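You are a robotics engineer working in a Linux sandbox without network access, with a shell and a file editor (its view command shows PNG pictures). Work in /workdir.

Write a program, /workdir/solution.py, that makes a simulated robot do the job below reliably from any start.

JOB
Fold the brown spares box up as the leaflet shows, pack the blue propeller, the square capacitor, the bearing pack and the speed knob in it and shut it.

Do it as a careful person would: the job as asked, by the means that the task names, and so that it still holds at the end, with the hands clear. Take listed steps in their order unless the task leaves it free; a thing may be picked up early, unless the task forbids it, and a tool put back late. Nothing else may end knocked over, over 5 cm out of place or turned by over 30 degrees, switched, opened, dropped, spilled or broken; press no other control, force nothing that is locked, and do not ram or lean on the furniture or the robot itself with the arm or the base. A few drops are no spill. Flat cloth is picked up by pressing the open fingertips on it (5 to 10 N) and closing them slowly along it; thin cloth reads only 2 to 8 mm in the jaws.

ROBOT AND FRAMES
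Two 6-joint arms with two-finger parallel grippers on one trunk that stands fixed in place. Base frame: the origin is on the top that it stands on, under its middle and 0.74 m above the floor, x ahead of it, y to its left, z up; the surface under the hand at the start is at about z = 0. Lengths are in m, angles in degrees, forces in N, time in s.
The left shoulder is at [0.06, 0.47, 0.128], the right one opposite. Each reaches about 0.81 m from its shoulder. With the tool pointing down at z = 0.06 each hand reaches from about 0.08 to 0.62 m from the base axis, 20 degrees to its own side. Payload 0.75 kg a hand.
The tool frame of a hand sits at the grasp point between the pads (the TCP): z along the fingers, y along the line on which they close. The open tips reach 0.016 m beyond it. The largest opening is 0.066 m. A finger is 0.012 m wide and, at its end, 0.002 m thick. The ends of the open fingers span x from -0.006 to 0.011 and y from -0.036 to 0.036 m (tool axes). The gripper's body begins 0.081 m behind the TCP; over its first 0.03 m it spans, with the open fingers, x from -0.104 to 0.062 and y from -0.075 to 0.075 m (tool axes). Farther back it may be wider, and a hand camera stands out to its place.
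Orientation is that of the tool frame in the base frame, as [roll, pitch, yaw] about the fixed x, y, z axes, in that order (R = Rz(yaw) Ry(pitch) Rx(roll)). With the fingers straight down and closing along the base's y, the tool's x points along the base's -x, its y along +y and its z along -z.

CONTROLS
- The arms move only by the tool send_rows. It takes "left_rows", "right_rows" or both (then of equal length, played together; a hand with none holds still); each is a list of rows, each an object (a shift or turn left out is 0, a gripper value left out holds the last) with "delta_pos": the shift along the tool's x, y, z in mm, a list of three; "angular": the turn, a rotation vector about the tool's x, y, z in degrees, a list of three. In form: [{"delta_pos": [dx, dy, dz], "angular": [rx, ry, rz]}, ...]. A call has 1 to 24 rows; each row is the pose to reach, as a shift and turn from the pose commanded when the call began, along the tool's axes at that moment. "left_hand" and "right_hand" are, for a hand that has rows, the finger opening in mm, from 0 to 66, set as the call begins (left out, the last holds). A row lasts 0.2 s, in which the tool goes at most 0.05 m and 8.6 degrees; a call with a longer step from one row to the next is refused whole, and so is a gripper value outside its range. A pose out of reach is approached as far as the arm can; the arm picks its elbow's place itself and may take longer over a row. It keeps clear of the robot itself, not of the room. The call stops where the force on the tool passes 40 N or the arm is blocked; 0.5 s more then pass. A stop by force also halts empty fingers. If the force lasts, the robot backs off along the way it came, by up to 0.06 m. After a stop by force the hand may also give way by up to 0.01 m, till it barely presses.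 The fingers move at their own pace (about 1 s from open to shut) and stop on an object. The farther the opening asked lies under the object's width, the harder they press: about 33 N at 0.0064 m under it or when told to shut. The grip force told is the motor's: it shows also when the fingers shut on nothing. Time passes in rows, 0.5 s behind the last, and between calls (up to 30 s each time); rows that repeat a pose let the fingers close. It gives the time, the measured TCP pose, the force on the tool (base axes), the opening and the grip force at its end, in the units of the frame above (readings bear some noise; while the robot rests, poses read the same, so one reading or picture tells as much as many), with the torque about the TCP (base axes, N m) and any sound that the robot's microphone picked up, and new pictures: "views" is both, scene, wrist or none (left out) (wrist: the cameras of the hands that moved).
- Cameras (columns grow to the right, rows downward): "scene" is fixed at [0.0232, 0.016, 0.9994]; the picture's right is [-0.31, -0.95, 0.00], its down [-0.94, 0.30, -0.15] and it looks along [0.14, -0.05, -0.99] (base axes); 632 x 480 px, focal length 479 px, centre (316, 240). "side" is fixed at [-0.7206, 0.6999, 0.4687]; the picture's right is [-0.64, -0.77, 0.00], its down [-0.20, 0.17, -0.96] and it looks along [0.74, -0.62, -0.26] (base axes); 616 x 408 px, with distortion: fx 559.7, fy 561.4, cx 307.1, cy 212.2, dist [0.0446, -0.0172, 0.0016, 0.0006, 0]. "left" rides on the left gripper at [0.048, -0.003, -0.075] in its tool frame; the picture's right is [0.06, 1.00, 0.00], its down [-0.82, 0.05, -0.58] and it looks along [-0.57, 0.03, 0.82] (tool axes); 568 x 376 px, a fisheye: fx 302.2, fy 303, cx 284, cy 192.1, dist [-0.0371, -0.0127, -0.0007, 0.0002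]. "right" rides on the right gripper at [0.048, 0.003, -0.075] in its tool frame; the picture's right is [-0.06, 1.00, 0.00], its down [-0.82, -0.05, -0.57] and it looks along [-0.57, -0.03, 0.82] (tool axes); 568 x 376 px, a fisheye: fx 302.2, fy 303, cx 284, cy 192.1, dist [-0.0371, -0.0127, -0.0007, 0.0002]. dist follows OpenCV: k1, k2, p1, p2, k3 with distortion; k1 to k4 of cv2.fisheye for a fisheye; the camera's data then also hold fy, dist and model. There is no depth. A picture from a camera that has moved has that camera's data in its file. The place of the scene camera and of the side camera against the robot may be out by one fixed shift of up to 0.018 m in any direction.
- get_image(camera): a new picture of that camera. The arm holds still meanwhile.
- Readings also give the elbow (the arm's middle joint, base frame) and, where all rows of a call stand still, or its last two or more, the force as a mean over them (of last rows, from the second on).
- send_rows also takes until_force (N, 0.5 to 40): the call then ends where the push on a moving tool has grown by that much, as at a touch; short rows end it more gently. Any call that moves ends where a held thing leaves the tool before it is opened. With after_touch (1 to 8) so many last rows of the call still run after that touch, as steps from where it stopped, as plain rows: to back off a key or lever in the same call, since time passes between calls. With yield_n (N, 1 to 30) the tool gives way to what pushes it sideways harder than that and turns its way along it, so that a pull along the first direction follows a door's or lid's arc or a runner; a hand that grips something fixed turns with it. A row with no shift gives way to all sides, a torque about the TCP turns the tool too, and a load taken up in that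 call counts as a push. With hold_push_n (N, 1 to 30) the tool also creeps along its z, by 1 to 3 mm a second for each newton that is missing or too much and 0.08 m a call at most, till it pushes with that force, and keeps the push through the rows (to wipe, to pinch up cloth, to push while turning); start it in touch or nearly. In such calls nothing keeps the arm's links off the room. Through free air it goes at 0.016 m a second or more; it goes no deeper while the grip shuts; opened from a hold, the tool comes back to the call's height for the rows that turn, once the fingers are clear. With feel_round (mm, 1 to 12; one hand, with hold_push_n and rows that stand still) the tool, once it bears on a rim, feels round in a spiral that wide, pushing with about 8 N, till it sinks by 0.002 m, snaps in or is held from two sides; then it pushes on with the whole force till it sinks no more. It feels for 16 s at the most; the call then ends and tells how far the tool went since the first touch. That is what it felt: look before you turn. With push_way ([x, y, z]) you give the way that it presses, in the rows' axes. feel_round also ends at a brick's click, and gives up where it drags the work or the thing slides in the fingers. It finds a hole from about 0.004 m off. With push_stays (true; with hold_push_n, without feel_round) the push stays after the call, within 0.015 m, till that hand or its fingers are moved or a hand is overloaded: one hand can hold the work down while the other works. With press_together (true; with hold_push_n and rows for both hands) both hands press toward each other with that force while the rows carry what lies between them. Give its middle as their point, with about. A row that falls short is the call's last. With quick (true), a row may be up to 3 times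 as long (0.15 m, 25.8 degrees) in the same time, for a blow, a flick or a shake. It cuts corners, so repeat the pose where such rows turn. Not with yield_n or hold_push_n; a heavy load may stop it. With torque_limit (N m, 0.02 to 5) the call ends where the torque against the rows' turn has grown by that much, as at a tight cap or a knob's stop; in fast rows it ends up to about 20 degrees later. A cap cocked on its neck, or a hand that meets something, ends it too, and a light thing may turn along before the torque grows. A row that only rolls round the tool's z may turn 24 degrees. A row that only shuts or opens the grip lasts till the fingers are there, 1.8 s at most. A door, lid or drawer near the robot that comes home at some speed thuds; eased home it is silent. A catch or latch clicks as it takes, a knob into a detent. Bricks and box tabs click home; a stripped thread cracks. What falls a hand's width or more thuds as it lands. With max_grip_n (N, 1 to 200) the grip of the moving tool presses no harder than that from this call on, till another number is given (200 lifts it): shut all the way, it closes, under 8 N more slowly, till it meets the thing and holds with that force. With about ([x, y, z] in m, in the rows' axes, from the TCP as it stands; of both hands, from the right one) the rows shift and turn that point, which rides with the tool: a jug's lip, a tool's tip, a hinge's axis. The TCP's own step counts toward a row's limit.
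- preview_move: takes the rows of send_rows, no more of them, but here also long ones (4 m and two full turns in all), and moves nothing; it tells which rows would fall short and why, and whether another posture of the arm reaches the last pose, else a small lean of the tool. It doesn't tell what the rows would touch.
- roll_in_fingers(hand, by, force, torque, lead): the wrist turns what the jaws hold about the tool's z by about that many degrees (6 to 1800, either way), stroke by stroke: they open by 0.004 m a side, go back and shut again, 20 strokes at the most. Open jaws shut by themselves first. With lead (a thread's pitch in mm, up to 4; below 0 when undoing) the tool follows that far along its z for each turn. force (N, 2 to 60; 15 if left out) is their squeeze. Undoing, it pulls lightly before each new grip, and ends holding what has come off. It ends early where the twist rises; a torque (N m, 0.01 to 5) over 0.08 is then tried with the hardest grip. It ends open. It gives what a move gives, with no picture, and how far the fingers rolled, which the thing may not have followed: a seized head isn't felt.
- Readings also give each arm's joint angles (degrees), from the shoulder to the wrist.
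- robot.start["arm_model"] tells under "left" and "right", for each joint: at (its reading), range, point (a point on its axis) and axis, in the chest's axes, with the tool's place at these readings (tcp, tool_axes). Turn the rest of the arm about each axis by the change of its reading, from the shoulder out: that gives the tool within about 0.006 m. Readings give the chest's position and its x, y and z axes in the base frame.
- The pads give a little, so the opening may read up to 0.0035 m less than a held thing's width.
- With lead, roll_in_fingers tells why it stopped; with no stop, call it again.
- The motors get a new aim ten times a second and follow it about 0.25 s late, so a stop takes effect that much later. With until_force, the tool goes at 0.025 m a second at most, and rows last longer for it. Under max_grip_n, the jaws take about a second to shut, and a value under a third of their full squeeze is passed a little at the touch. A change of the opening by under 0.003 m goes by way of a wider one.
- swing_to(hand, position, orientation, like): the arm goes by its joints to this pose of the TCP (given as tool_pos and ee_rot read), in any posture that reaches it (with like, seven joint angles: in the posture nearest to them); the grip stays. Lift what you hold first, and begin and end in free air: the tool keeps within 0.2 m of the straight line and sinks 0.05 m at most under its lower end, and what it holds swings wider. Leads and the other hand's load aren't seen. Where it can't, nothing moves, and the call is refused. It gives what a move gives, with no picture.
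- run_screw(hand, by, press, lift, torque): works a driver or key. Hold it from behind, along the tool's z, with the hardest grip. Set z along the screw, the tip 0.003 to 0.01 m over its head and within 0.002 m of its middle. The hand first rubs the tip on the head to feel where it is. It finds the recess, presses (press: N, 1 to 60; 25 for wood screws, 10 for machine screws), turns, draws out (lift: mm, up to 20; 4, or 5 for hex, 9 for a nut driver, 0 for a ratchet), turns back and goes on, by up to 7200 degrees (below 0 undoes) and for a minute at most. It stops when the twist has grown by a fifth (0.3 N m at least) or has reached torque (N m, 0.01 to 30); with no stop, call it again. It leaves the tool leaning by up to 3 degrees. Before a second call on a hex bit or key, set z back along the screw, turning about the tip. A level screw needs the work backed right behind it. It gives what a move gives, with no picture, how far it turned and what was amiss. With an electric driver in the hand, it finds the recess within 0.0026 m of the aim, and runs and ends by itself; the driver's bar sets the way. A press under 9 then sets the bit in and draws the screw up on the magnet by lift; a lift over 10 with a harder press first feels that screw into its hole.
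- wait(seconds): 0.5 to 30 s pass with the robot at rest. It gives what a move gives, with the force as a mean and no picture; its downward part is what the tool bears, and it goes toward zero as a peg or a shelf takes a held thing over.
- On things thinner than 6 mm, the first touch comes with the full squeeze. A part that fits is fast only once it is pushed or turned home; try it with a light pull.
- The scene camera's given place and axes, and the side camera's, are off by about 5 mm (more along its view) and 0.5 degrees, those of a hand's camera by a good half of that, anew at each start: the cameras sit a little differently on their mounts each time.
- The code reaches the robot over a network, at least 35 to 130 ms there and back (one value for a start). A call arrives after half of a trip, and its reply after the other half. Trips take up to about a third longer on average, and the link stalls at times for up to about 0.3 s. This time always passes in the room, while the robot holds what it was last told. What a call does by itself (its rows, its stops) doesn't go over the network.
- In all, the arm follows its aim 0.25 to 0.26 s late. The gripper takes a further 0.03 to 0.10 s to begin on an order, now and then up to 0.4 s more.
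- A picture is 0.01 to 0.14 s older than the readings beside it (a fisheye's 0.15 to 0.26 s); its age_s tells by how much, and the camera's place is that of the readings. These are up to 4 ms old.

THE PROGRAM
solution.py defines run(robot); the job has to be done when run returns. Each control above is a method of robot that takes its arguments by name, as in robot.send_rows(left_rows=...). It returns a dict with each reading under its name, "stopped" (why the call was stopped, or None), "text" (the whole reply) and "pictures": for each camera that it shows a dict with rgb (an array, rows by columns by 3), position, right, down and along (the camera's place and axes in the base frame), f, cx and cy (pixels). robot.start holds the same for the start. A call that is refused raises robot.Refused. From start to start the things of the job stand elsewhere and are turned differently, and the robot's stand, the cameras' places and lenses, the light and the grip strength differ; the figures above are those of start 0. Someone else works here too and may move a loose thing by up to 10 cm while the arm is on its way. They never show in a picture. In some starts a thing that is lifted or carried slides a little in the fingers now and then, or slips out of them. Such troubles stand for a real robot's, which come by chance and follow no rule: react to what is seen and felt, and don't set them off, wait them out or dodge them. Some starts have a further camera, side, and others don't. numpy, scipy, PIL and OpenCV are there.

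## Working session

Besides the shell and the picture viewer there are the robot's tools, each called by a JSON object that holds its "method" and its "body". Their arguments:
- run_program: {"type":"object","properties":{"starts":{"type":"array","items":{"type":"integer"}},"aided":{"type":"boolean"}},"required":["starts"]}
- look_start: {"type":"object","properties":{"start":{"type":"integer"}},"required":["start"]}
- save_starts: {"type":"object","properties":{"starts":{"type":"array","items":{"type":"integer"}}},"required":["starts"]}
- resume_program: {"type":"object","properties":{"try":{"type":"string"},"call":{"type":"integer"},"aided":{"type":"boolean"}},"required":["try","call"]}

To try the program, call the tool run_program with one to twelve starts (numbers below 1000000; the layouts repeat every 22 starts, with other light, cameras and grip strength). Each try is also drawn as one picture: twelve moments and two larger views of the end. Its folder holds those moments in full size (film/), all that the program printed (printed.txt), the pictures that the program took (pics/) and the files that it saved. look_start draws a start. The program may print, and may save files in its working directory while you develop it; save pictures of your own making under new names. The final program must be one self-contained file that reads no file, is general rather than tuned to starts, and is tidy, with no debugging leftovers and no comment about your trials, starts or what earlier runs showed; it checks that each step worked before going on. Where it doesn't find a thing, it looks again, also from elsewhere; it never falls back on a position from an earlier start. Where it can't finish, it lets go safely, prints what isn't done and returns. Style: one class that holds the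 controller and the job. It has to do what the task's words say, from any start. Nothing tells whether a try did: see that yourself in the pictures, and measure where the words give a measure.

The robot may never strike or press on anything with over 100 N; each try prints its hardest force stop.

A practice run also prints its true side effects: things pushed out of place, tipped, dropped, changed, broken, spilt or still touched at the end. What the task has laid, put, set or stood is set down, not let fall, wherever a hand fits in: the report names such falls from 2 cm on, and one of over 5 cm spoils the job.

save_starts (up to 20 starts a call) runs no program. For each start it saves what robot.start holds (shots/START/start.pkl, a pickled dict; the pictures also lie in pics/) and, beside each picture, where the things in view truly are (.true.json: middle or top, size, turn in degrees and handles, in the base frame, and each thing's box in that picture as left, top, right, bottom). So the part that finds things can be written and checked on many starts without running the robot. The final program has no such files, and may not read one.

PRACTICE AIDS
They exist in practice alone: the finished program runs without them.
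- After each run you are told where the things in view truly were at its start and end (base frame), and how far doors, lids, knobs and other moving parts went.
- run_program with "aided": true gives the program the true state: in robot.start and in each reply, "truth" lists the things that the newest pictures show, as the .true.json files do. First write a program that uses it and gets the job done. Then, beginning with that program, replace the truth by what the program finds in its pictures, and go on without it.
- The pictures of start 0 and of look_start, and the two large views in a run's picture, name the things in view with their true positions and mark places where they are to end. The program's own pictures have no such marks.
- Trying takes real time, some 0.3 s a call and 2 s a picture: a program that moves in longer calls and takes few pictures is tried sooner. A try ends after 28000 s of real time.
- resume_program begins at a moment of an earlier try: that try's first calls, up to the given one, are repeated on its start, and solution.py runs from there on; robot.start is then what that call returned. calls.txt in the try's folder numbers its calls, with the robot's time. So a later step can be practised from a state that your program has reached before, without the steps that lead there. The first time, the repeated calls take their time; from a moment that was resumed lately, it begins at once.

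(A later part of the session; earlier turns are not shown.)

```bash
cd /workdir && ls runs/124_start195/pics | grep png | tail -30; cat runs/124_start195/printed.txt; cat runs/124_start193/printed.txt; cat tools/fin; cat tools/v
```

```text
826_scene.png
836_left.png
837_scene.png
862_right.png
863_scene.png
870_left.png
871_scene.png
877_left.png
878_scene.png
888_left.png
889_scene.png
900_right.png
901_scene.png
915_right.png
916_scene.png
923_left.png
924_scene.png
934_left.png
935_scene.png
946_right.png
947_scene.png
962_right.png
963_scene.png
967_right.png
968_scene.png
986_left.png
987_scene.png
991_left.png
992_scene.png
996_left.png
Trying again, because the blue propeller is not between the fingers.
Trying again, because the ear is not between the fingers.
Trying again, because the ear is not between the fingers.
Trying again, because the ear has slipped out.
Trying again, because stopped in row 3 (right hand): the force on the tool passed its limit at 40 N (the readings are from after the stop); the commanded pose is now the measured one.
Trying again, because the ear has slipped out.
Trying again, because the ear has slipped out.
Trying again, because the ear has slipped out.
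Trying again, because the ear has slipped out.
Trying again, because the ear has slipped out.
Trying again, because the ear has slipped out.
Trying again, because the ear is not between the fingers.
Trying again, because the ear has slipped out.
Trying again, because the ear has slipped out.
Trying again, because the ear has slipped out.
Trying again, because the ear has slipped out.
Trying again, because the ear has slipped out.
Trying again, because the ear has slipped out.
Trying again, because the ear has slipped out.
Trying again, because the ear has slipped out.
Trying again, because the ear has slipped out.
Stopped, because a side does not stand up. Not done: fold the sides up; fold the front ears in; fold the front wall up; roll the inner wall in; fold the back ears in; fold the back wall up; fold the wings in; fold the flap in; pack the spares; shut the lid; take the hands away.
#!/usr/bin/env python3
# tools/fin BATCH : contents before shutting + last scene picture for each run -> view/a.png
import sys,glob,cv2,numpy as np,os
T=[]
for r in sorted(glob.glob(f'/workdir/runs/{sys.argv[1]}_*')):
    fs=sorted(glob.glob(r+'/pics/*.png'),key=lambda f:int(os.path.basename(f).split('_')[0]))
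    a=cv2.resize(cv2.imread(fs[-7])[0:300,110:450],(272,240),interpolation=cv2.INTER_AREA)
    b=cv2.resize(cv2.imread(fs[-4])[0:300,110:450],(272,240),interpolation=cv2.INTER_AREA)
    t=np.hstack([a,b]);cv2.putText(t,r.split('start')[-1],(3,18),0,.7,(0,0,255),2);T.append(t)
while len(T)%3: T.append(0*T[0])
cv2.imwrite('/workdir/view/a.png',np.vstack([np.hstack(T[i:i+3]) for i in range(0,len(T),3)]))
#!/usr/bin/env python3
# tools/v [-r run] [-c x0,y0,x1,y1] [-s scale] [-n cols] patterns...  -> view/a.png
import sys,glob,cv2,numpy as np,argparse,os
p=argparse.ArgumentParser();p.add_argument('-r');p.add_argument('-c');p.add_argument('-s',type=float,default=1);p.add_argument('-n',type=int,default=2);p.add_argument('-l',type=int,default=99);p.add_argument('pat',nargs='+');a=p.parse_args()
r=sorted(glob.glob('/workdir/runs/'+(a.r or '*')))[-1]
fs=[f for q in a.pat for f in sorted(glob.glob(f'{r}/pics/*{q}*.png') if '/' not in q else glob.glob(f'{r}/{q}*.png'))][-a.l:]
ims=[]
for f in fs:
    im=cv2.imread(f)
    if a.c: x0,y0,x1,y1=map(int,a.c.split(','));im=im[y0:y1,x0:x1]
    im=cv2.resize(im,None,fx=a.s,fy=a.s,interpolation=cv2.INTER_CUBIC if a.s>1 else cv2.INTER_AREA);cv2.putText(im,os.path.basename(f)[:-4],(3,14),0,.5,(0,0,255),1);ims.append(im)
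h,w=max(i.shape[0] for i in ims),max(i.shape[1] for i in ims);n=min(a.n,len(ims));o=np.zeros((h*-(-len(ims)//n),w*n,3),np.uint8)
for k,i in enumerate(ims): o[k//n*h:k//n*h+i.shape[0],k%n*w:k%n*w+i.shape[1]]=i
cv2.imwrite('/workdir/view/a.png',o);print(r,len(fs),o.shape)
```

```bash
cd /workdir && tools/v -r 124_start195 -n 2 -s 0.8 946_right 947_scene 962_right 963_scene; sed -n 760,1130p solution.py
```

```text
/workdir/runs/124_start195 4 (768, 1012, 3)
        return self.look_from(self.front, np.array([*point[:2], 0]), distance, attitudes)

    def missing(self, name):
        """The trouble with a spare that is not found.

        The capacitor may have tumbled, so it is sought with and without its print in turn.
        """
        self.print_shows ^= name == "square capacitor"
        return Trouble(f"the {name} is not in sight")

    def search(self, names):
        """Looks over the bench in front of the box; while a spare is missing, also aslant and farther afield."""
        near = [(260, -420), (300, -220), (180, -130), (70, -220), (180, -320)]
        wide = [(-20, -250), (120, -20), (300, -20), (420, -200), (420, -400), (280, -560)]
        looks = [(np.array(point, float), slant) for points in (near, wide) for slant in (0, 24, -24) for point in points]
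        best = dict.fromkeys(names, (0, None))
        self.bare[:] = False
        self.rise(self.front, 150)
        for number, (point, slant) in enumerate(looks):
            if number >= len(near) and all(best[name][0] > SPARES[name]["sure"] for name in names):
                break
            view = self.look_down(point, 330, slant)
            for name, found in self.spot(view, names, point, 220).items() if view else ():
                best[name] = max(best[name], found, key=lambda f: f[0])
        for name, (score, place) in best.items():
            if score < SPARES[name]["likely"]:
                raise self.missing(name)
            self.spares[name] = place

    def locate(self, name):
        """Looks closely at a spare, from several sides if a lamp glares on it, and follows it if it has been moved."""
        for _ in range(3):
            before = 0
            for slant in (0, -24, 24, 0):
                last = self.spares[name]
                view = self.look_down(last, 220, slant * (before < SPARES[name]["sure"]))
                score, place = self.spot(view, [name], last, 170)[name] if view else (0, None)
                if score > SPARES[name]["likely"]:
                    agrees = np.linalg.norm(place[:2] - last[:2]) < 20
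                    self.spares[name] = last if agrees and score < before - 0.1 else place
                    if agrees and (before or score > SPARES[name]["sure"]):
                        self.note_neighbours(view, name)
                        self.leave_shoulder()
                        return
                    before = score
            self.search([name])
        raise self.missing(name)

    def note_neighbours(self, view, name):
        """Updates the places of the spares that a close view shows beside this one."""
        others = [other for other in SPARES if other != name]
        for other, (score, place) in self.spot(view, others, self.spares[name], 120).items():
            if score > SPARES[other]["sure"]:
                self.spares[other] = place

    def best_grasp(self, name, upright, least_room=0):
        """The roomiest handy grasp as (pose, width), or None; an upright one suits the spare's place in the box."""
        h, (x, y, yaw) = self.front, self.spares[name]
        foot = self.arm[h]["point"][0] * [1, 1, 0]
        others = [at(lying(*place), along_outline(SPARES[other]["outline"])[0])[:, :2]
                  for other, place in self.spares.items() if other != name]
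        others = np.vstack([*others, spun([(42, 0)], 36), foot[:2] + spun([(100, 0)], 90)])
        across = [(way, width) for way, width in SPARES[name]["across"] if not upright or width == SPARES[name]["across"][0][1]]
        slants = [(0, 0)] if upright else itertools.product((0, 20, -20, 35, -35), (0, 12, -12, 24, -24))
        grasps = []
        for (way, width), flip, (lean, skew) in itertools.product(across, (-90, 90), slants):
            m, width = hand([x, y, GRASP_HEIGHT], yaw + way + flip + skew), width + abs(skew) / 4
            m = hinge([x, y, GRASP_HEIGHT], m[:3, 1], lean) @ m
            tips = at(m, [TIP + side * (width / 2 + gap) * Y for side in (-1, 1) for gap in (4, 12)])[:, None, :2]
            room = np.linalg.norm(others - tips, axis=2).min()
            effort = abs(lean) + 3 * abs(skew) + np.linalg.norm(turn_of(inv(self.goal(h)) @ m)) / 10
            if room >= least_room:
                grasps.append((effort + width + 6 * max(0, 15 - room) + max(0, self.sprawl(m) - 170), m, width))
        margin = pose(4 * unit(foot - [x, y, 0]))
        return next(((m, width) for _, m, width in sorted(grasps, key=lambda g: g[0])
                     if self.can_travel(h, pose(55 * Z) @ m, margin @ m)), None)

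    def pick(self, name, grasp):
        """Grips a spare and returns the tool's pose relative to it."""
        h, (m, width) = self.front, grasp
        self.travel(h, pose(55 * Z) @ m, grip={h: 66}, hold=3)
        score, place = self.spot(self.picture(h), [name], self.spares[name], 90)[name]
        if score > 0.95 and np.linalg.norm((place - self.spares[name])[:2]) > 12:
            raise Trouble(f"the {name} has moved")
        self.move({h: pose(25 * Z) @ m}, grip={h: width + SPARES[name]["play"]}, speed=60)
        self.move({h: m}, speed=40, hold=1)
        self.move({}, grip={h: 0}, hold=4)
        if self.opening(h) < 12:
            raise Trouble(f"the {name} is not between the fingers")
        return inv(lying(*self.spares[name])) @ m

    def carry(self, name, path):
        """Takes the held spare along tool poses and sets it down at the last, or else back where it was."""
        h, behind = self.front, [self.goal(self.front)]
        try:
            for m in [pose(36 * Z) @ behind[0], *path[:-1], pose(34 * Z) @ path[-1], pose(8 * Z) @ path[-1]]:
                self.travel(h, m, speed=110, carrying=name)
                behind.insert(0, m)
                if self.opening(h) < 12:
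                    raise Trouble(f"the {name} has slipped out")
            behind = path[-1:]
        finally:
            if self.opening(h) > 12:
                self.move({h: behind}, speed=30, hold=2)
                self.move({}, grip={h: self.opening(h) + 8}, hold=3)
            self.spares[name][:2] = at(self.tool(h), TIP)[:2]
        self.move({h: pose(60 * Z) @ path[-1]}, speed=80)

    def draw_out(self, name):
        """Presses on the outer end of a spare that lies too near the arm's foot for a grasp, and slides it away."""
        h, spare = self.front, lying(*self.spares[name]) @ pose(SPARE_HEIGHT * Z)
        end = max(along_outline(SPARES[name]["outline"])[0], key=lambda p: np.linalg.norm(self.from_foot(at(spare, p))))
        out = unit(self.from_foot(at(spare, end)))
        above, margin, away = pose(30 * (out + Z)), pose(-3 * out), pose(45 * out)
        touches = [hinge(point, np.cross(Z, out), 45) @ hand(point, np.degrees(np.arctan2(out[0], -out[1])))
                   for point in at(spare, np.outer(np.linspace(0, 0.85, 12), end))]
        self.move({}, grip={h: 0}, hold=5)
        m = next((m for m in touches if self.can_travel(h, above @ m, margin @ m, away @ m)), None)
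        if m is None:
            raise Trouble(f"the {name} lies too near the arm's foot")
        self.travel(h, pose(60 * Z) @ above @ m)
        self.move({h: [above @ m, m]}, speed=40, hold=1)
        self.move({}, push={h: -4 * Z})
        self.move({h: away @ m}, speed=25, hold=1)
        self.rise(h, 110)

    @staticmethod
    def cross_out(cells, place, outline):
        fill(cells, (at(lying(*place), np.insert(outline, 2, 0, 1)) - BENCH[0, 0]) / CELL, 0)

    def work_room(self, places):
        """For each point of the bench, the distance to the room that the blank needs at these places."""
        free = np.ones(BENCH.shape[:2], np.uint8)
        for place, outline in itertools.product(places, [p[3] for p in PANELS.values()] + [FINGER_ROOM]):
            self.cross_out(free, place, outline)
        return cv2.distanceTransform(free, cv2.DIST_L2, 5) * CELL

    def free_spot(self, name, room, ignored=()):
        """A bare spot for a spare that is easy to reach and clear of the room and of other spares; or None."""
        x, y, radius = BENCH[..., 0], BENCH[..., 1], SPARES[name]["radius"]
        covered = [distance_to(place) < SPARES[spare]["radius"] + 10 for spare, place in self.spares.items()]
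        bare = cv2.morphologyEx(np.uint8(np.any([self.bare, *covered], 0)), cv2.MORPH_CLOSE, np.ones((5, 5), np.uint8))
        for other in self.spares.keys() - {name, *ignored}:
            self.cross_out(bare, self.spares[other], SPARES[other]["outline"])
        gap = np.minimum(cv2.distanceTransform(bare, cv2.DIST_L2, 5) * CELL, room - 8) - radius
        allowed = ((gap > 5) & (distance_to(self.arm[self.front]["point"][0]) > 200)
                   & (x > 0) & (x < self.bench_end - 35) & (y > -515) & (y < -150))
        merit = np.where(allowed, np.minimum(gap, 15) - distance_to(self.spares[name]) / 50 - 8 * (x < 60), -np.inf)
        return BENCH.reshape(-1, 3)[merit.argmax()] if allowed.any() else None

    def next_move(self, name, room):
        """The spare to move, and where to, so as to get this one out of the room: itself, or one that blocks it."""
        others = [other for other in SPARES if other != name]
        for blockers in (group for size in range(len(SPARES)) for group in itertools.combinations(others, size)):
            spot = self.free_spot(name, room, blockers)
            if spot is not None:
                wider = np.minimum(room, distance_to(spot) - SPARES[name]["radius"])
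                moves = [*((other, self.free_spot(other, wider)) for other in blockers), (name, spot)]
                if all(to is not None for _, to in moves):
                    return moves[0]
        raise Trouble(f"there is no room to put the {name} aside")

    def park(self, wanted, room):
        """Puts a spare aside, or else one that blocks it; tells whether it was the wanted one."""
        name, _ = self.next_move(wanted, room)
        self.locate(name)
        still, spot = self.next_move(wanted, room)
        if still != name:
            return False
        grasp = self.best_grasp(name, upright=False)
        if grasp is None:
            if np.linalg.norm(self.from_foot(self.spares[name])) > 200:
                raise Trouble(f"the {name} is out of reach")
            self.draw_out(name)
            return False
        held, up = inv(lying(*self.spares[name])) @ grasp[0], pose(36 * Z)
        places = [np.array([*spot[:2], self.spares[name][2] + turn]) for turn in (0, -30, 30, -60, 60, -90, 90, -135, 135)]
        place = next((p for p in places
                      if self.can_travel(self.front, up @ grasp[0], up @ lying(*p) @ held, lying(*p) @ held)), None)
        if place is None:
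            raise Trouble(f"the spot for the {name} is out of reach")
        self.pick(name, grasp)
        self.carry(name, [lying(*place) @ held])
        self.spares[name] = place
        return name == wanted

    def clear_bench(self, _):
        """Puts aside the spares that lie where the blank will be slid and folded; tells whether there were none."""
        self.search(list(SPARES))
        self.bench_end = max(self.bench_end, self.card_edges(self.place)[0][..., 0].max(),
                             *(place[0] + 15 for place in self.spares.values()))
        room = self.work_room(np.linspace(self.place, WORK_PLACE, 12))
        cells = {name: np.int32((p[:2] - BENCH[0, 0, :2]) / CELL) for name, p in self.spares.items()}
        in_the_way = [name for name, (i, j) in cells.items() if room[j, i] < SPARES[name]["radius"] + 8]
        for name in sorted(in_the_way, key=lambda name: -SPARES[name]["radius"]):
            self.persist(lambda _: self.park(name, room), f"the {name} could not be put aside", 8)
        return not in_the_way

    def slide_blank(self, number):
        """Slides the blank, under two fingertips, to where both hands reach all of it."""
        if number:
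            self.find_blank()
        self.rise(self.front, 110)
        self.travel(self.front, hand(at(self.box, [0, -140, 0]) * [0.5, 1, 0] + [95, 0, 130], 90, 20), grip={self.front: 66})
        self.survey(self.front)
        if (abs(self.place - WORK_PLACE) < np.multiply([4, 6, 1.5], 1 + number / 4)).all():
            return True
        paths = {}
        for h, y, leans in ((self.front, -140, (20, 35)), (self.back, 110, (-20, 0, 12, 24))):
            spot = [np.clip(170 - at(self.box, [0, y, 0])[0], -60, 60), y, 3]
            points = [at(lying(*place), spot) for place in np.linspace(self.place, WORK_PLACE, 5)]
            lean = next((a for a in leans if self.is_handy(h, hand(points[0], 0, a))), leans[-1])
            paths[h] = [hand(p, 0, lean) for p in points]
            self.travel(h, pose(100 * Z) @ paths[h][0], grip={h: 0})
        self.move({h: pose(15 * Z) @ path[0] for h, path in paths.items()}, speed=100)
        self.move({h: path[0] for h, path in paths.items()}, speed=40)
        force = 9 + 2 * number
        self.move({}, push=dict.fromkeys(HANDS, -force * Z))
        self.move(paths, speed=30, hold=1,
                  push={h: force * (0.5 * unit(path[-1][:3, 3] - path[0][:3, 3]) - Z) for h, path in paths.items()})
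        self.move({}, push=dict.fromkeys(HANDS, NO_FORCE))
        self.move({h: pose(60 * Z) @ path[-1] for h, path in paths.items()}, speed=80)
        return False

    def position_blank(self):
        self.persist(self.slide_blank, "the flat box does not slide to the middle", 7)
        self.calibrate([(0, 0, 25, 130, 260), (0, 35, -25, 130, 240), (50, -15, -20, 150, 230), (100, 0, 0, 170, 200),
                        (150, 20, 10, 110, 260), (90, 45, 0, 60, 230), (60, 15, 30, 60, 300), (-45, 10, 0, 130, 240)])

    # ------------------------------------------------------------------ holding the box

    def hover(self, h, m, grip):
        """Goes over the walls to a box-frame pose."""
        self.rise(h, np.clip(at(m, TIP)[2], 70, 150))
        self.travel(h, self.box @ m, grip={h: grip})

    def inspect(self, h, *creases):
        """Surveys the box from above the end of it that is nearest to the hand."""
        _, y, z = self.card_edges((0, 0, 0))[0].T
        more = max(0, z.max() - 55)
        self.hover(h, hand([0, y.min() + 10 + 0.8 * more, 150 + more], 90, more / 8) if h == self.front
                   else hand([0, y.max() - 30, 295], -90), 66)
        self.survey(h, *creases)

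    def press(self, h, x, y, force):
        """Holds the box down with shut fingertips on its floor."""
        lean = 22 if h == self.front else -32
        self.hover(h, hand([x, y, 70], 0, lean), 0)
        self.go(h, hand([x, y, 5], 0, lean), speed=60)
        self.go(h, push=-force * Z)

    def feel_bench(self, h, m):
        """The height that is read with the fingertips on the bench at m."""
        self.go(h, pose(8 * Z) @ m, speed=60)
        self.go(h, pose(-3 * Z) @ m, speed=20, hold=2)
        return self.tip(h)[2]

    def expect_card(self, h, what, layers=1):
        if not -2.3 < self.opening(h) - 3 * layers < 3:
            raise Trouble(f"{what} is not between the fingers")

    def release(self, h, opening=30, distance=45):
        if self.push[h].any():
            self.go(h, push=NO_FORCE)
        self.go(h, grip=opening, hold=2)
        self.go(h, drawn_back(self.here(h), distance), speed=100)

    def clasp(self, x):
        """Holds the box by its finished front wall."""
        h, m = self.front, hand([x, -75.8, 34], 0, tilt=x / 4)
        self.hover(h, pose(40 * Z) @ m, 36)
        self.go(h, m, speed=60)
        self.go(h, grip=6, hold=3)
        self.expect_card(h, "the front wall", 3)
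        self.go(h, push=-10 * Z)

    # ------------------------------------------------------------------ the walls

    def pinch_side(self, d, number):
        """Gets a flat side off the bench by its front ear, pinched from edge to edge with one tip in the slit.

        The hold is slight, so the side is raised in stages, between which the crease relaxes.
        """
        h = self.front

        def ear(x, y, z):
            return hand([d * x, y, z], 90 + 5 * d)

        self.hover(h, ear(114, -144, 70), 44)
        self.go(h, ear(114, -144, 30))
        self.survey(h)
        y, z = -133 + (0, -1.5, 1.5)[number % 3], self.feel_bench(h, ear(114, -144, 0))
        self.go(h, [ear(114, -144, z + 1.8), ear(109, -142, z + 1.8), ear(109, -137, z + 1.5), ear(109.5, y, z + 1)],
                speed=15, push=-d * X)
        self.go(h, ear(109.5, y, z), push=-3 * Z)
        self.go(h, grip=0, hold=6)
        crease, m = ([d * 86.5, 0, 1.5], -d * Y), ear(109.5, y, z + 0.3)
        for start, end in itertools.pairwise((0, 17, 26, 35, 44)):
            if self.opening(h) < 25:
                raise Trouble("the ear is not between the fingers")
            self.go(h, arc(*crease, start, end, m), push=NO_FORCE, carrying="ear")
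            self.pause(4)
        self.go(h, arc(*crease, 44, 27, m))
        self.release(h, 42, 40)

    def fold_side(self, d, number):
        h, side = self.front, ("side", d)

        def behind(angle, radius=38):
            return hand(at(hinge([d * 86.5, 0, 1.5], -d * Y, angle), [d * (86.5 + radius), -45, 0]), 90, 25, -24 * d)

        self.inspect(h, (side, self.angle(side), 0, 96))
        self.press(self.back, 15 * d, 55, 20)
        if self.angle(side) < 14:
            self.pinch_side(d, number)
        self.hover(h, pose([0, -40, 55]) @ behind(8, 52), 52)
        self.go(h, [pose(55 * Z) @ behind(8, 52), behind(8, 52)], speed=70)
        self.go(h, [behind(10, 44), behind(30, 40), behind(50), behind(70)], speed=50, push=rot(-d * Y, 70) @ Z * 2)
        self.go(h, [behind(a) for a in (90, 110, 125, 135, 146)], speed=50, push=rot(-d * Y, 135) @ Z * 4, hold=2)
        self.pause(SETTING_TIME)
        self.go(h, [behind(120), behind(100), behind(80, 40), behind(60, 46)], speed=50, push=NO_FORCE)
        self.inspect(h, (side, 83, 0, 96))
        return self.angle(side) > 72

    def fold_ear(self, h, d, e):
        def ear(angle, radius=43):
            return hinge([d * 87.5, e * 75.7, 0], d * e * Z, angle) @ hand([d * 87, e * (75.7 + radius), 33], -90 * d * e)

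        self.hover(h, pose(40 * Z) @ ear(28, 30), 66)
        self.go(h, ear(28, 30), speed=60)
        self.go(h, ear(28), speed=20, grip=0, hold=4)
        self.expect_card(h, "the ear")
        self.go(h, [ear(a) for a in np.linspace(28, 159, 22)])
        self.pause(SETTING_TIME)
        self.go(h, [ear(a) for a in np.linspace(159, 96, 11)])
        self.expect_card(h, "the ear")
        self.release(h, 20)
        self.inspect(h, (("ear", d, e), 92, 0, 40))
        return self.angle(("ear", d, e)) > 60

    def fold_sides(self):
        for d in (FAR, NEAR):
            self.persist(lambda number: self.fold_side(d, number), "a side does not stand up", 10)

    def fold_front_ears(self):
        def fold(_):
            self.inspect(self.front)
            self.press(self.back, 0, 68, 20)
            return self.fold_ear(self.front, d, FRONT)

        for d in (FAR, NEAR):
            self.persist(fold, "a front ear does not stay in")

    def under_front(self, angle, x=40):
        return hand(at(self.panel("front", front=angle), [x, -168, 0]), 0, 40)

    def scoop_front(self, number):
        """The back hand tips the box up by a side, so that the front hand gets under the flat front wall."""
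        wall = hand([88, 0, 34], -90, -25)
        lift = arc([-88, 0, 0], -Y, 0, 14 + number, wall)
        self.hover(self.front, hand([68, -215, 70], 0, 41), 0)
        self.hover(self.back, pose(40 * Z) @ wall, 40)
        self.go(self.back, wall, speed=60)
        self.go(self.back, grip=0, hold=4)
        self.expect_card(self.back, "the side")
        self.go(self.back, lift, speed=40)
        self.go(self.front, [hand([68, -215, 7], 0, 41), hand([68, -166, 7], 0, 41)], speed=60)
        self.go(self.back, [*lift[::-1], wall], speed=40)
        self.go(self.back, push=-16 * Z)
        self.go(self.front, [self.under_front(a, 68) for a in (15, 30, 45, 60)], speed=50)
        self.pause(5)
```

View /workdir/view/a.png

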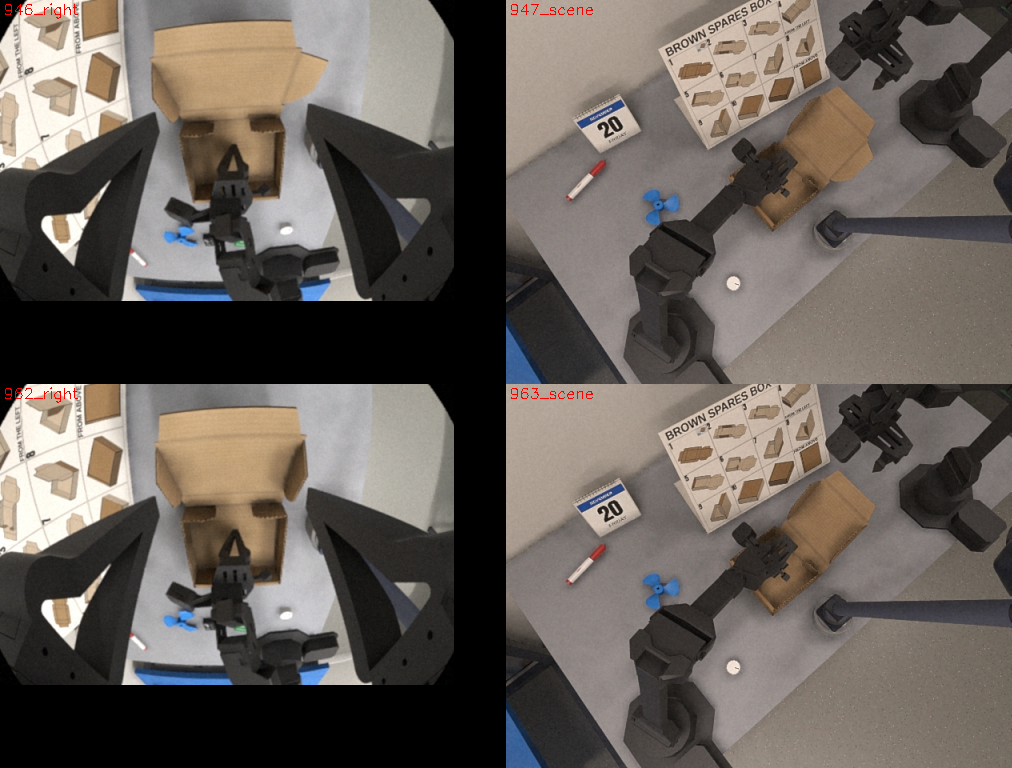

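```bash
cd /workdir && L=$(ls runs/124_start195/pics | grep png | sort -n | tail -14 | head -8 | sed 's/.png//'); echo $L; tools/v -r 124_start195 -n 4 -s 0.6 $L
```

```text
1074_left 1097_left 1102_left 1103_scene 1107_left 1111_left 1134_left 1141_left
/workdir/runs/124_start195 8 (576, 1516, 3)
```

View /workdir/view/a.png

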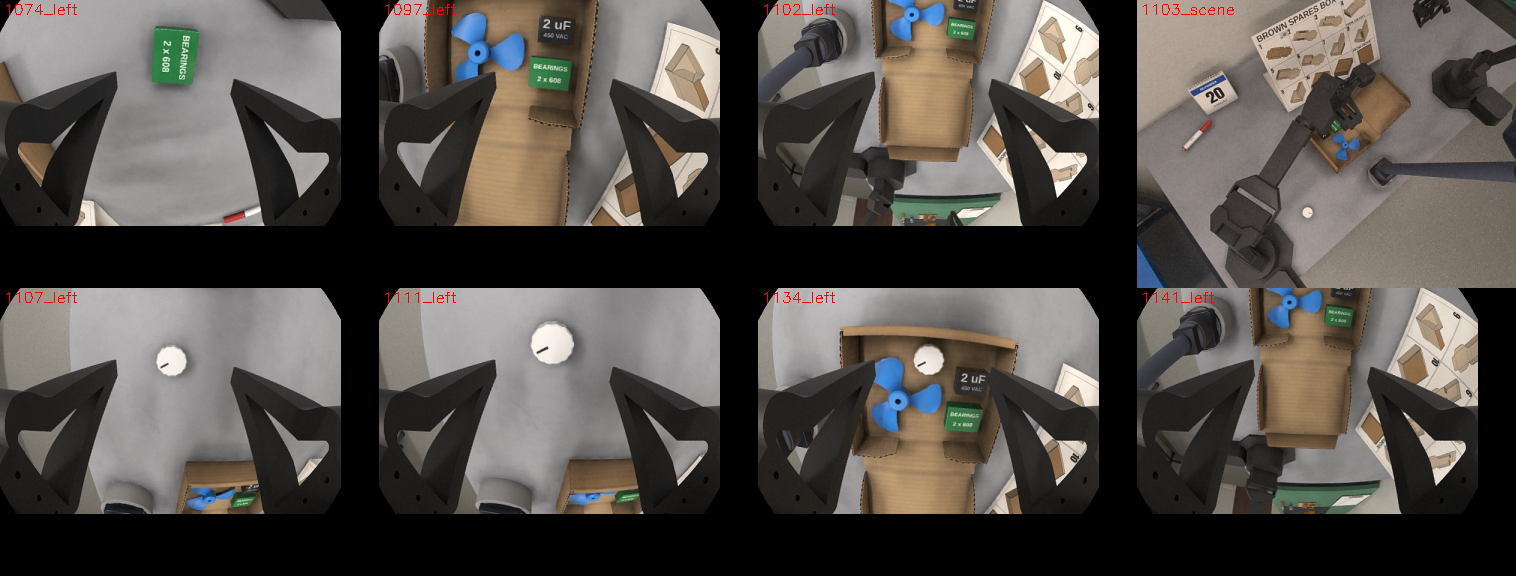

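```bash
cd /workdir && cat dev/spy.py; cat tools/m; head -c 1500 runs/124_start193/calls.txt; grep -n -i "left the tool" runs/124_start193/calls.txt | cut -c1-260; wc -l runs/124_start193/calls.txt
```

```text
import sys,pickle,traceback,time,os
sys.path.insert(0,'/workdir/dev')
from main import *
import dbg
np.set_printoptions(precision=1,suppress=True,linewidth=200)
class Spy(dbg.Dbg):
    def __init__(s,robot): s.r=robot;s.start=robot.start;s.Refused=robot.Refused;s.n=0;s.truth={};s.note(robot.start)
    def __getattr__(s,k):
        def f(**a):
            s.n+=1;r=getattr(s.r,k)(**a);s.note(r)
            if k!='get_image' and r['text']!='every row is in reach':
                ex=[l[:150] for l in r['text'].split('\n') if not l.startswith(('left_','right_','time','chest','left joints','right joints','stops so far'))]
                if ex: print('   TEXT',s.n,[e[:90] for e in ex],where()[-50:],*([r['left_ft_force'],r['right_ft_force']] if r['stopped'] else []))
            return r
        return f
def where(): return '/'.join(f'{f.name}:{f.lineno}' for f in traceback.extract_stack() if f.filename.endswith('main.py') and f.name not in('go','move','play','call','run','<lambda>','persist'))
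Trouble.__init__=lambda s,m:Exception.__init__(s,m[:60]+' ['+'/'.join(where().split('/')[-3:])+']')
class T(BoxPacker):
    def tplace(s):
        B=s.mirror@s.robot.tbox();y=B[:3,1];return np.array([B[0,3],B[1,3],np.degrees(np.arctan2(-y[0],y[1]))])
    def tang(s):
        t=s.robot.truth;o={}
        for k,v in t.items():
            if 'now' in v and s.robot.n-v['n']<2:
                if k[0] in 'LR' and k!='LID': k='fn'[int((k[0]=='R')!=(s.mirror[1,1]>0))]+k[1:]
                o[k]=v['now']
        return o
    def state(s):
        if 'box' not in s.robot.truth: return ''
        A=s.tang();old=s.__dict__.setdefault('shown',{});ch={k:v for k,v in A.items() if abs(v-old.get(k,0))>2.5};old.update(ch)
        return f"err {s.place-s.tplace()} "+(f"tilt{s.robot.truth['box']['tilt']} " if s.robot.truth['box']['tilt'] else '')+' '.join(f'{k}={v:.0f}' for k,v in ch.items())
    def log(s,tag,h=None):
        h=h or s.front;s.picture(h);s.picture('scene')
        print(s.robot.n,tag,'tip',s.tip(h),'d',s.tip(h)-at(s.here(h),TIP),'w %.1f'%s.opening(h),'F%.0f'%np.linalg.norm(s.reply[h+'_ft_force']),s.state())
    def expect_card(s,h,what,*a):
        print(s.robot.n,'card?',what,'w %.1f'%s.opening(h));super().expect_card(h,what,*a)
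    def anchor(s,h):
        a=s.tool(h)[:3,3];t=s.reply['time'];super().anchor(h);d=s.tool(h)[:3,3]-a
        if np.linalg.norm(d)>3 or s.reply['time']-t>2.5 or s.reply['time']==t: print(s.robot.n,'anchor',h,d,'%.1fs'%(s.reply['time']-t),where()[-60:])
    def feel_bench(s,*a):
        z=super().feel_bench(*a);print(s.robot.n,'bench z %.1f'%z);return z
    def pause(s,t):
        super().pause(t);s.log('paused',s.last)
    def move(s,paths,*a,**k):
        s.last=h=[*paths,*(k.get('grip') or {}),*(k.get('push') or {})][0];super().move(paths,*a,**k)
        if any(w in where().split('/')[-1] for w in WATCH): s.log(where().split('/')[-1],h)
    def picture(s,name):
        v=super().picture(name)
        PICS.append(dict({k:x for k,x in v.items() if k not in('light','warm','green','dark','card','rgb')},jpg=cv2.imencode('.png',v['rgb'])[1],n=s.robot.n,truth=dict(s.robot.truth),cam=s.camera(v),place=s.place.copy(),fold={k:a.copy() for k,a in s.fold.items()},where=where()))
        return v
    def fit(s,*a): s.shares=super().fit(*a);return s.shares
    def calibrate(s,*a):
        try: super().calibrate(*a)
        finally: print(s.robot.n,'calib',s.place,s.state(),(s.shares*100).astype(int),'\n   ',*[s.offset[h] for h in HANDS],*[s.mount[h][:3] for h in HANDS])
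    def survey(s,h,*c,**k):
        try: return super().survey(h,*c,**k)
        finally: print(s.robot.n,'survey',(s.shares*100).astype(int),*[f'{"".join(map(str,x[0]))}~{s.angle(x[0]):.0f}' for x in c],s.state())
    def terr(s,name):
        t=s.robot.truth.get(name)
        if not t or name not in s.spares: return s.spares.get(name)
        p=at(s.mirror,np.array(t['centre'])*1000);e=s.spares[name]-[p[0],p[1],t['yaw']*s.mirror[1,1]];P=SPARES[name]['period'];e[2]=(e[2]+P/2)%P-P/2;return e
    def spot(s,*a):
        f=super().spot(*a)
        for k,v in f.items(): s.__dict__.setdefault('sc',{}).setdefault(k,[]).append(int(100*v[0]))
        return f
    def plan_rows(s,h,poses,push):
        B=np.vstack([at(inv(s.box)@m,HULL*[1,75/72,1]) for m in poses]);p=B[B[:,2].argmin()]
        if p[2]<33: print(s.robot.n,'LOW',h==s.front,p,where().split('/')[-2:])
        return super().plan_rows(h,poses,push)
    def best_grasp(s,name,upright,**k):
        print('   others',*[s.terr(n) for n in SPARES if n!=name])
        g=super().best_grasp(name,upright,**k);print(s.robot.n,'grasp',name,upright,g and (g[0][:3,3],g[0][:3,2],g[1]));return g
    def search(s,names):
        s.sc={}
        try: super().search(names)
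        finally: print(s.robot.n,'search',*[f'{n.split()[1][:4]} {max(s.sc.get(n,[0]))}/{len(s.sc.get(n,[]))} {s.terr(n)}' for n in names])
    def locate(s,name):
        s.sc={}
        try: super().locate(name)
        finally: print(s.robot.n,'locate',name,s.spares[name],s.sc.get(name),'err',s.terr(name))
PICS=[];WATCH=[]
def make(first=0,last=99,load=None,extra=None,cls=T,watch=(),sync=False,pre=None):
    WATCH.extend(watch)
    def run(robot):
        sys.stdout=open('out.txt','w',buffering=1);spy=Spy(robot);t0=time.time()
        if load:
            s=cls.__new__(cls);s.__dict__.update(pickle.load(open(f'/workdir/runs/{load}/state{first-1}.pkl','rb')));s.robot=spy;spy.n=s.n;spy.truth=s.truth
        else: s=cls(spy)
        try:
            if sync:
                s.reply=robot.start;spy.n=sync;print({k:v for k,v in s.reply.items() if 'width' in k or 'ft_force' in k})
                [s.take_over(h) for h in HANDS];s.shown={};s.log('sync');s.log('sync',s.back)
            if pre: pre(s)
            for i,(what,step) in list(enumerate(s.steps()))[first:last+1]:
                step();print(f'== {i} {what} @{spy.n} t={s.reply["time"]:.0f} real={time.time()-t0:.0f}');s.n=spy.n;s.truth=spy.truth
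                pickle.dump({k:v for k,v in s.__dict__.items() if k!='robot' and (k!='album' or i<2)},open(f'state{i}.pkl','wb'))
            if extra: extra(s)
            if last>=12: [s.let_go(h) for h in HANDS];s.picture('scene');s.shown={};print('== END',s.state())
        except Exception: print('FAIL @',spy.n,'\n'.join(l for l in traceback.format_exc().split('\n')[3:] if not l.startswith('    ')).replace('File "/workdir/dev/main.py", ','').replace('\n',';'))
        pickle.dump(dict(pics=PICS,**{k:getattr(s,k) for k in('offset','mount','grey','mirror','arm','front','back')}),open('pics.pkl','wb'))
    return run
def once(name):
    def f(s): print('result',getattr(s,name)(0))
    return f
def linger(s):
    for _ in range(4): s.call('wait',seconds=30)
def pinches(n=0):
    def f(s):
        for d in (FAR,NEAR):
            s.inspect(s.front,(('side',FAR),20,0,96));s.press(s.back,15*d,55,20)
            try: s.pinch_side(d,n)
            except Trouble as t: print(t);[s.let_go(h) for h in HANDS]
    return f
def pinch_test(cases):
    # each case: side, y, squeeze; small lift only, then side is pressed flat again
    def f(s):
        h=s.front;s.inspect(h);s.press(s.back,0,55,20)
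        for d,y,N,top in cases:
            ear=lambda x,y,z:hand([d*x,y,z],90+5*d)
            s.hover(h,ear(114,-144,70),44);s.go(h,ear(114,-144,30));BoxPacker.survey(s,h)
            z=BoxPacker.feel_bench(s,h,ear(114,-144,0))
            s.go(h,[ear(114,-144,z+1.8),ear(109,-142,z+1.8),ear(109,-137,z+1.5),ear(109.5,y,z+1)],speed=15,push=-d*X)
            s.go(h,ear(109.5,y,z),push=-2*Z)
            s.call('send_rows',**{h+'_rows':[{}]*7,h+'_hand':0,'max_grip_n':N});k='fS' if d>0 else 'nS'
            out=f"d{d} y{y} N{N} start{s.tang().get(k)} tip{s.tip(h)-[0,0,z]} w{s.opening(h):.1f} G{s.reply[h+'_gripper_force']}"
            cr,m=([d*86.5,0,1.5],-d*Y),ear(109.5,y,z+.3)
            try:
                s.go(h,arc(*cr,0,top,m),push=NO_FORCE,carrying=True,hold=1);s.picture(h);out+=f" -> w{s.opening(h):.1f} {s.tang().get(k)}"
                s.go(h,arc(*cr,top,0,m))
            except Trouble as t: out+=' SLIP '+str(t)[:18];s.go(s.back,push=-20*Z)
            s.release(h,42,40);s.picture(h);print(out,'rest',s.tang().get(k))
    return f
def at918(s):
    s.place=s.tplace()+[.3,0,1]
def newtuck(s):
    at918(s);s.tuck_flap();print('lid est',s.angle('lid'));s.go(s.back,s.astride(90,1),speed=20,push=-4*Z);s.log('down',s.back)
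def sprung(s):
    at918(s);[s.let_go(h) for h in HANDS];s.persist(lambda n:s.shut_lid(n+1),'no',2)
def jam(s):
    at918(s);f,h=s.front,s.back
    s.go(h,push=-2*Z);s.go(f,s.before((-63,89),opening=10),speed=30,push=3*Y);s.move({f:s.box@s.before((-68,60),opening=10),h:s.box@s.astride(83,1)},speed=20)
    s.go(f,s.before((-75,62),(-100,80),opening=10),push=NO_FORCE);s.go(h,s.astride(90,1),speed=20,push=-4*Z);s.log('jam',h)
    [s.let_go(h) for h in HANDS];s.persist(lambda n:s.shut_lid(n+1),'no',2)
def at918(s):
    s.place=s.tplace()+[.3,0,1];[s.anchor(h) for h in HANDS]
def biased(b):
    def f(s):
        at918(s);s.go(s.front,s.before((-105,60)),speed=50)
        s.astride=lambda lid,gap=3:BoxPacker.astride(s,lid+b*(lid<80),gap)
        s.tuck_flap();print('lid est',s.angle('lid'));s.go(s.back,s.astride(90,1),speed=20,push=-4*Z);s.log('down',s.back)
    return f
def ajar(s):
    at918(s);s.go(s.front,s.before((-105,60)),speed=50);s.tuck_flap()
    [s.let_go(h) for h in HANDS];s.persist(lambda n:s.shut_lid(n+1),'no',2)
def rock(s):
    h=s.front;s.place=s.tplace()+[1.8,-.5,.2];s.anchor(h);s.log('anch')
    for _ in range(3):
        if s.opening(h)<12: break
        s.go(h,hand([0,-73,14],0,10),speed=30,hold=2);s.log('rock')
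        s.go(h,hand([0,-75,11],0,-2),speed=30,grip=0,hold=4);s.log('shut')
def foot(s):
    s.spares.update({'blue propeller':np.array([155,-25,0.]),'square capacitor':np.array([240,-48,0.])})
    [s.let_go(h) for h in HANDS]
    for name in list(SPARES)[2:]: s.persist(lambda _: s.pack(name), "not in", 8)
def pinch2(y,tilt,yaw=5,side=0,down=3,lift=.3,st=(0,17,26,35,44),T=4):
    def f(s):
        h=s.front
        for d in (FAR,NEAR):
            BoxPacker.inspect(s,h);s.press(s.back,15*d,55,20)
            ear=lambda x,y,z:hand([d*x,y,z],90+yaw*d)
            s.hover(h,ear(114,-144,70),44);s.go(h,ear(114,-144,30));BoxPacker.survey(s,h)
            z=BoxPacker.feel_bench(s,h,ear(114,-144,0))
            s.go(h,[ear(114,-144,z+1.8),ear(109,-142,z+1.8),ear(109,-137,z+1.5),ear(109.5,y,z+1)],speed=15,push=-d*X)
            m=hinge([d*127,0,z],d*Y,tilt)@ear(109.5,y,z)
            s.go(h,m,push=-down*Z);s.go(h,grip=0,hold=6);k='fS' if d>0 else 'nS'
            out=f"RES d{d} y{y} tilt{tilt} tip{s.tip(h)-[0,0,z]} w{s.opening(h):.1f} G{s.reply[h+'_gripper_force']}"
            cr,m=([d*86.5,0,1.5],-d*Y),pose(lift*Z)@m
            try:
                for a,b in itertools.pairwise(st):
                    s.go(h,arc(*cr,a,b,m),push=-side*d*X,carrying='ear');s.call("wait",seconds=T);s.picture(h);out+=f" -> w{s.opening(h):.1f} {s.tang().get(k)}"
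                s.go(h,arc(*cr,44,27,m))
            except Trouble as t: out+=' SLIP'
            s.release(h,42,40);s.picture(h);print(out,'rest',s.tang().get(k))
    return f
def pack_cap(s):
    n='square capacitor';s.spares['blue propeller'][:2]=[156,-27]
    old=s.log
    def log(tag,h=None):
        old(tag,h);t=s.robot.truth.get(n);print('      cap',np.array(t['centre'])*1000,t['yaw'],t.get('tilt'),'seen',t['n'],'tip',at(s.tool(s.front),TIP))
    s.log=log
    try: s.persist(lambda _:s.pack(n),'not packed',4)
    finally: del s.log
def limit_map(s):
    h=s.front;foot=s.arm[h]['point'][0]*[1,1,0];s.move({},grip={h:0},hold=4)
    def ok(goal,out):
        try:
            q,commands=s.aim[h],[]
            for g in (pose(30*Z+40*out)@goal,goal):
                for m in s.route(h,q,g):
                    q=s.posture(h,m,q)
                    if q is None: return False
                    commands.append(s.command(h,q))
            return 'fall short' not in s.robot.r.preview_move(**{h+'_rows':s.as_rows(h,commands)})['text']
        except Trouble: return False
    def least(b,z,rel,lean):
        out=rot(Z,b)@X;lo,hi=80,144
        for _ in range(6):
            r=(lo+hi)/2;p=foot+r*out+z*Z
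            if ok(hinge(p,np.cross(Z,out),lean)@hand(p,b+rel),out): hi=r
            else: lo=r
        return int(hi)
    for z in (8,13,18,24,30):
        for rel in (0,90): print('z',z,'rel',rel,[least(42,z,rel,lean) for lean in (30,40,50,60,70)])
    for b in (-20,0,20,60,90,110): print('bearing',b,[least(b,18,90,lean) for lean in (40,60)])
def stand_cap(s):
    s.spares['square capacitor'][:2]=[246,-56];s.spares['blue propeller'][:2]=[156,-27]
#!/bin/bash
echo "import sys;sys.path.insert(0,'/workdir/dev')
from spy import *
run=make($1)" > /workdir/solution.py
1 0.9 s swing_to
2 1.7 s swing_to
3 3.2 s send_rows
4 4.0 s swing_to
5 7.6 s send_rows
6 8.4 s swing_to
7 8.5 s get_image
8 14.4 s send_rows
9 15.2 s swing_to
10 16.1 s send_rows
11 16.9 s swing_to
12 17.0 s get_image
13 22.3 s preview_move
14 26.8 s send_rows
15 27.6 s swing_to
16 27.7 s get_image
17 27.8 s preview_move
18 31.1 s send_rows
19 31.9 s swing_to
20 32.0 s get_image
21 32.1 s preview_move
22 35.4 s send_rows
23 36.2 s swing_to
24 36.3 s get_image
25 36.4 s preview_move
26 39.8 s send_rows
27 40.6 s swing_to
28 40.7 s get_image
29 40.9 s preview_move
30 44.5 s send_rows
31 45.3 s swing_to
32 45.4 s get_image
33 48.5 s send_rows
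34 49.3 s swing_to
35 49.4 s preview_move
36 52.2 s send_rows
37 53.0 s swing_to
38 53.1 s get_image
39 53.3 s preview_move
40 57.7 s send_rows
41 58.5 s swing_to
42 58.6 s get_image
43 58.8 s preview_move
44 62.4 s send_rows
45 63.2 s swing_to
46 63.3 s get_image
47 63.5 s preview_move
48 67.1 s send_rows
49 67.9 s swing_to
50 68.0 s get_image
51 71.0 s send_rows
52 71.9 s swing_to
53 73.0 s preview_move
54 77.3 s send_rows
55 78.1 s swing_to
56 78.2 s get_image
57 78.9 s preview_move
58 81.8 s send_rows
59 82.6 s swing_to
60 82.7 s get_image
61 83.4 s preview_move
62 85.8 s send_rows
63 86.6 s swing_to
64 86.7 s get_image
65 87.4 s preview_move
66 89.8 s send_rows
67 90.7 s swing_to
68 90.8 s get_image
69 91.5 s preview_move
70 93.9 s send_rows
71 94.7 s swing_to
72 94.8 s get_image
73 95.5 s preview_move
74 98.6 s send_rows
75 99.4 s swi812 runs/124_start193/calls.txt
```

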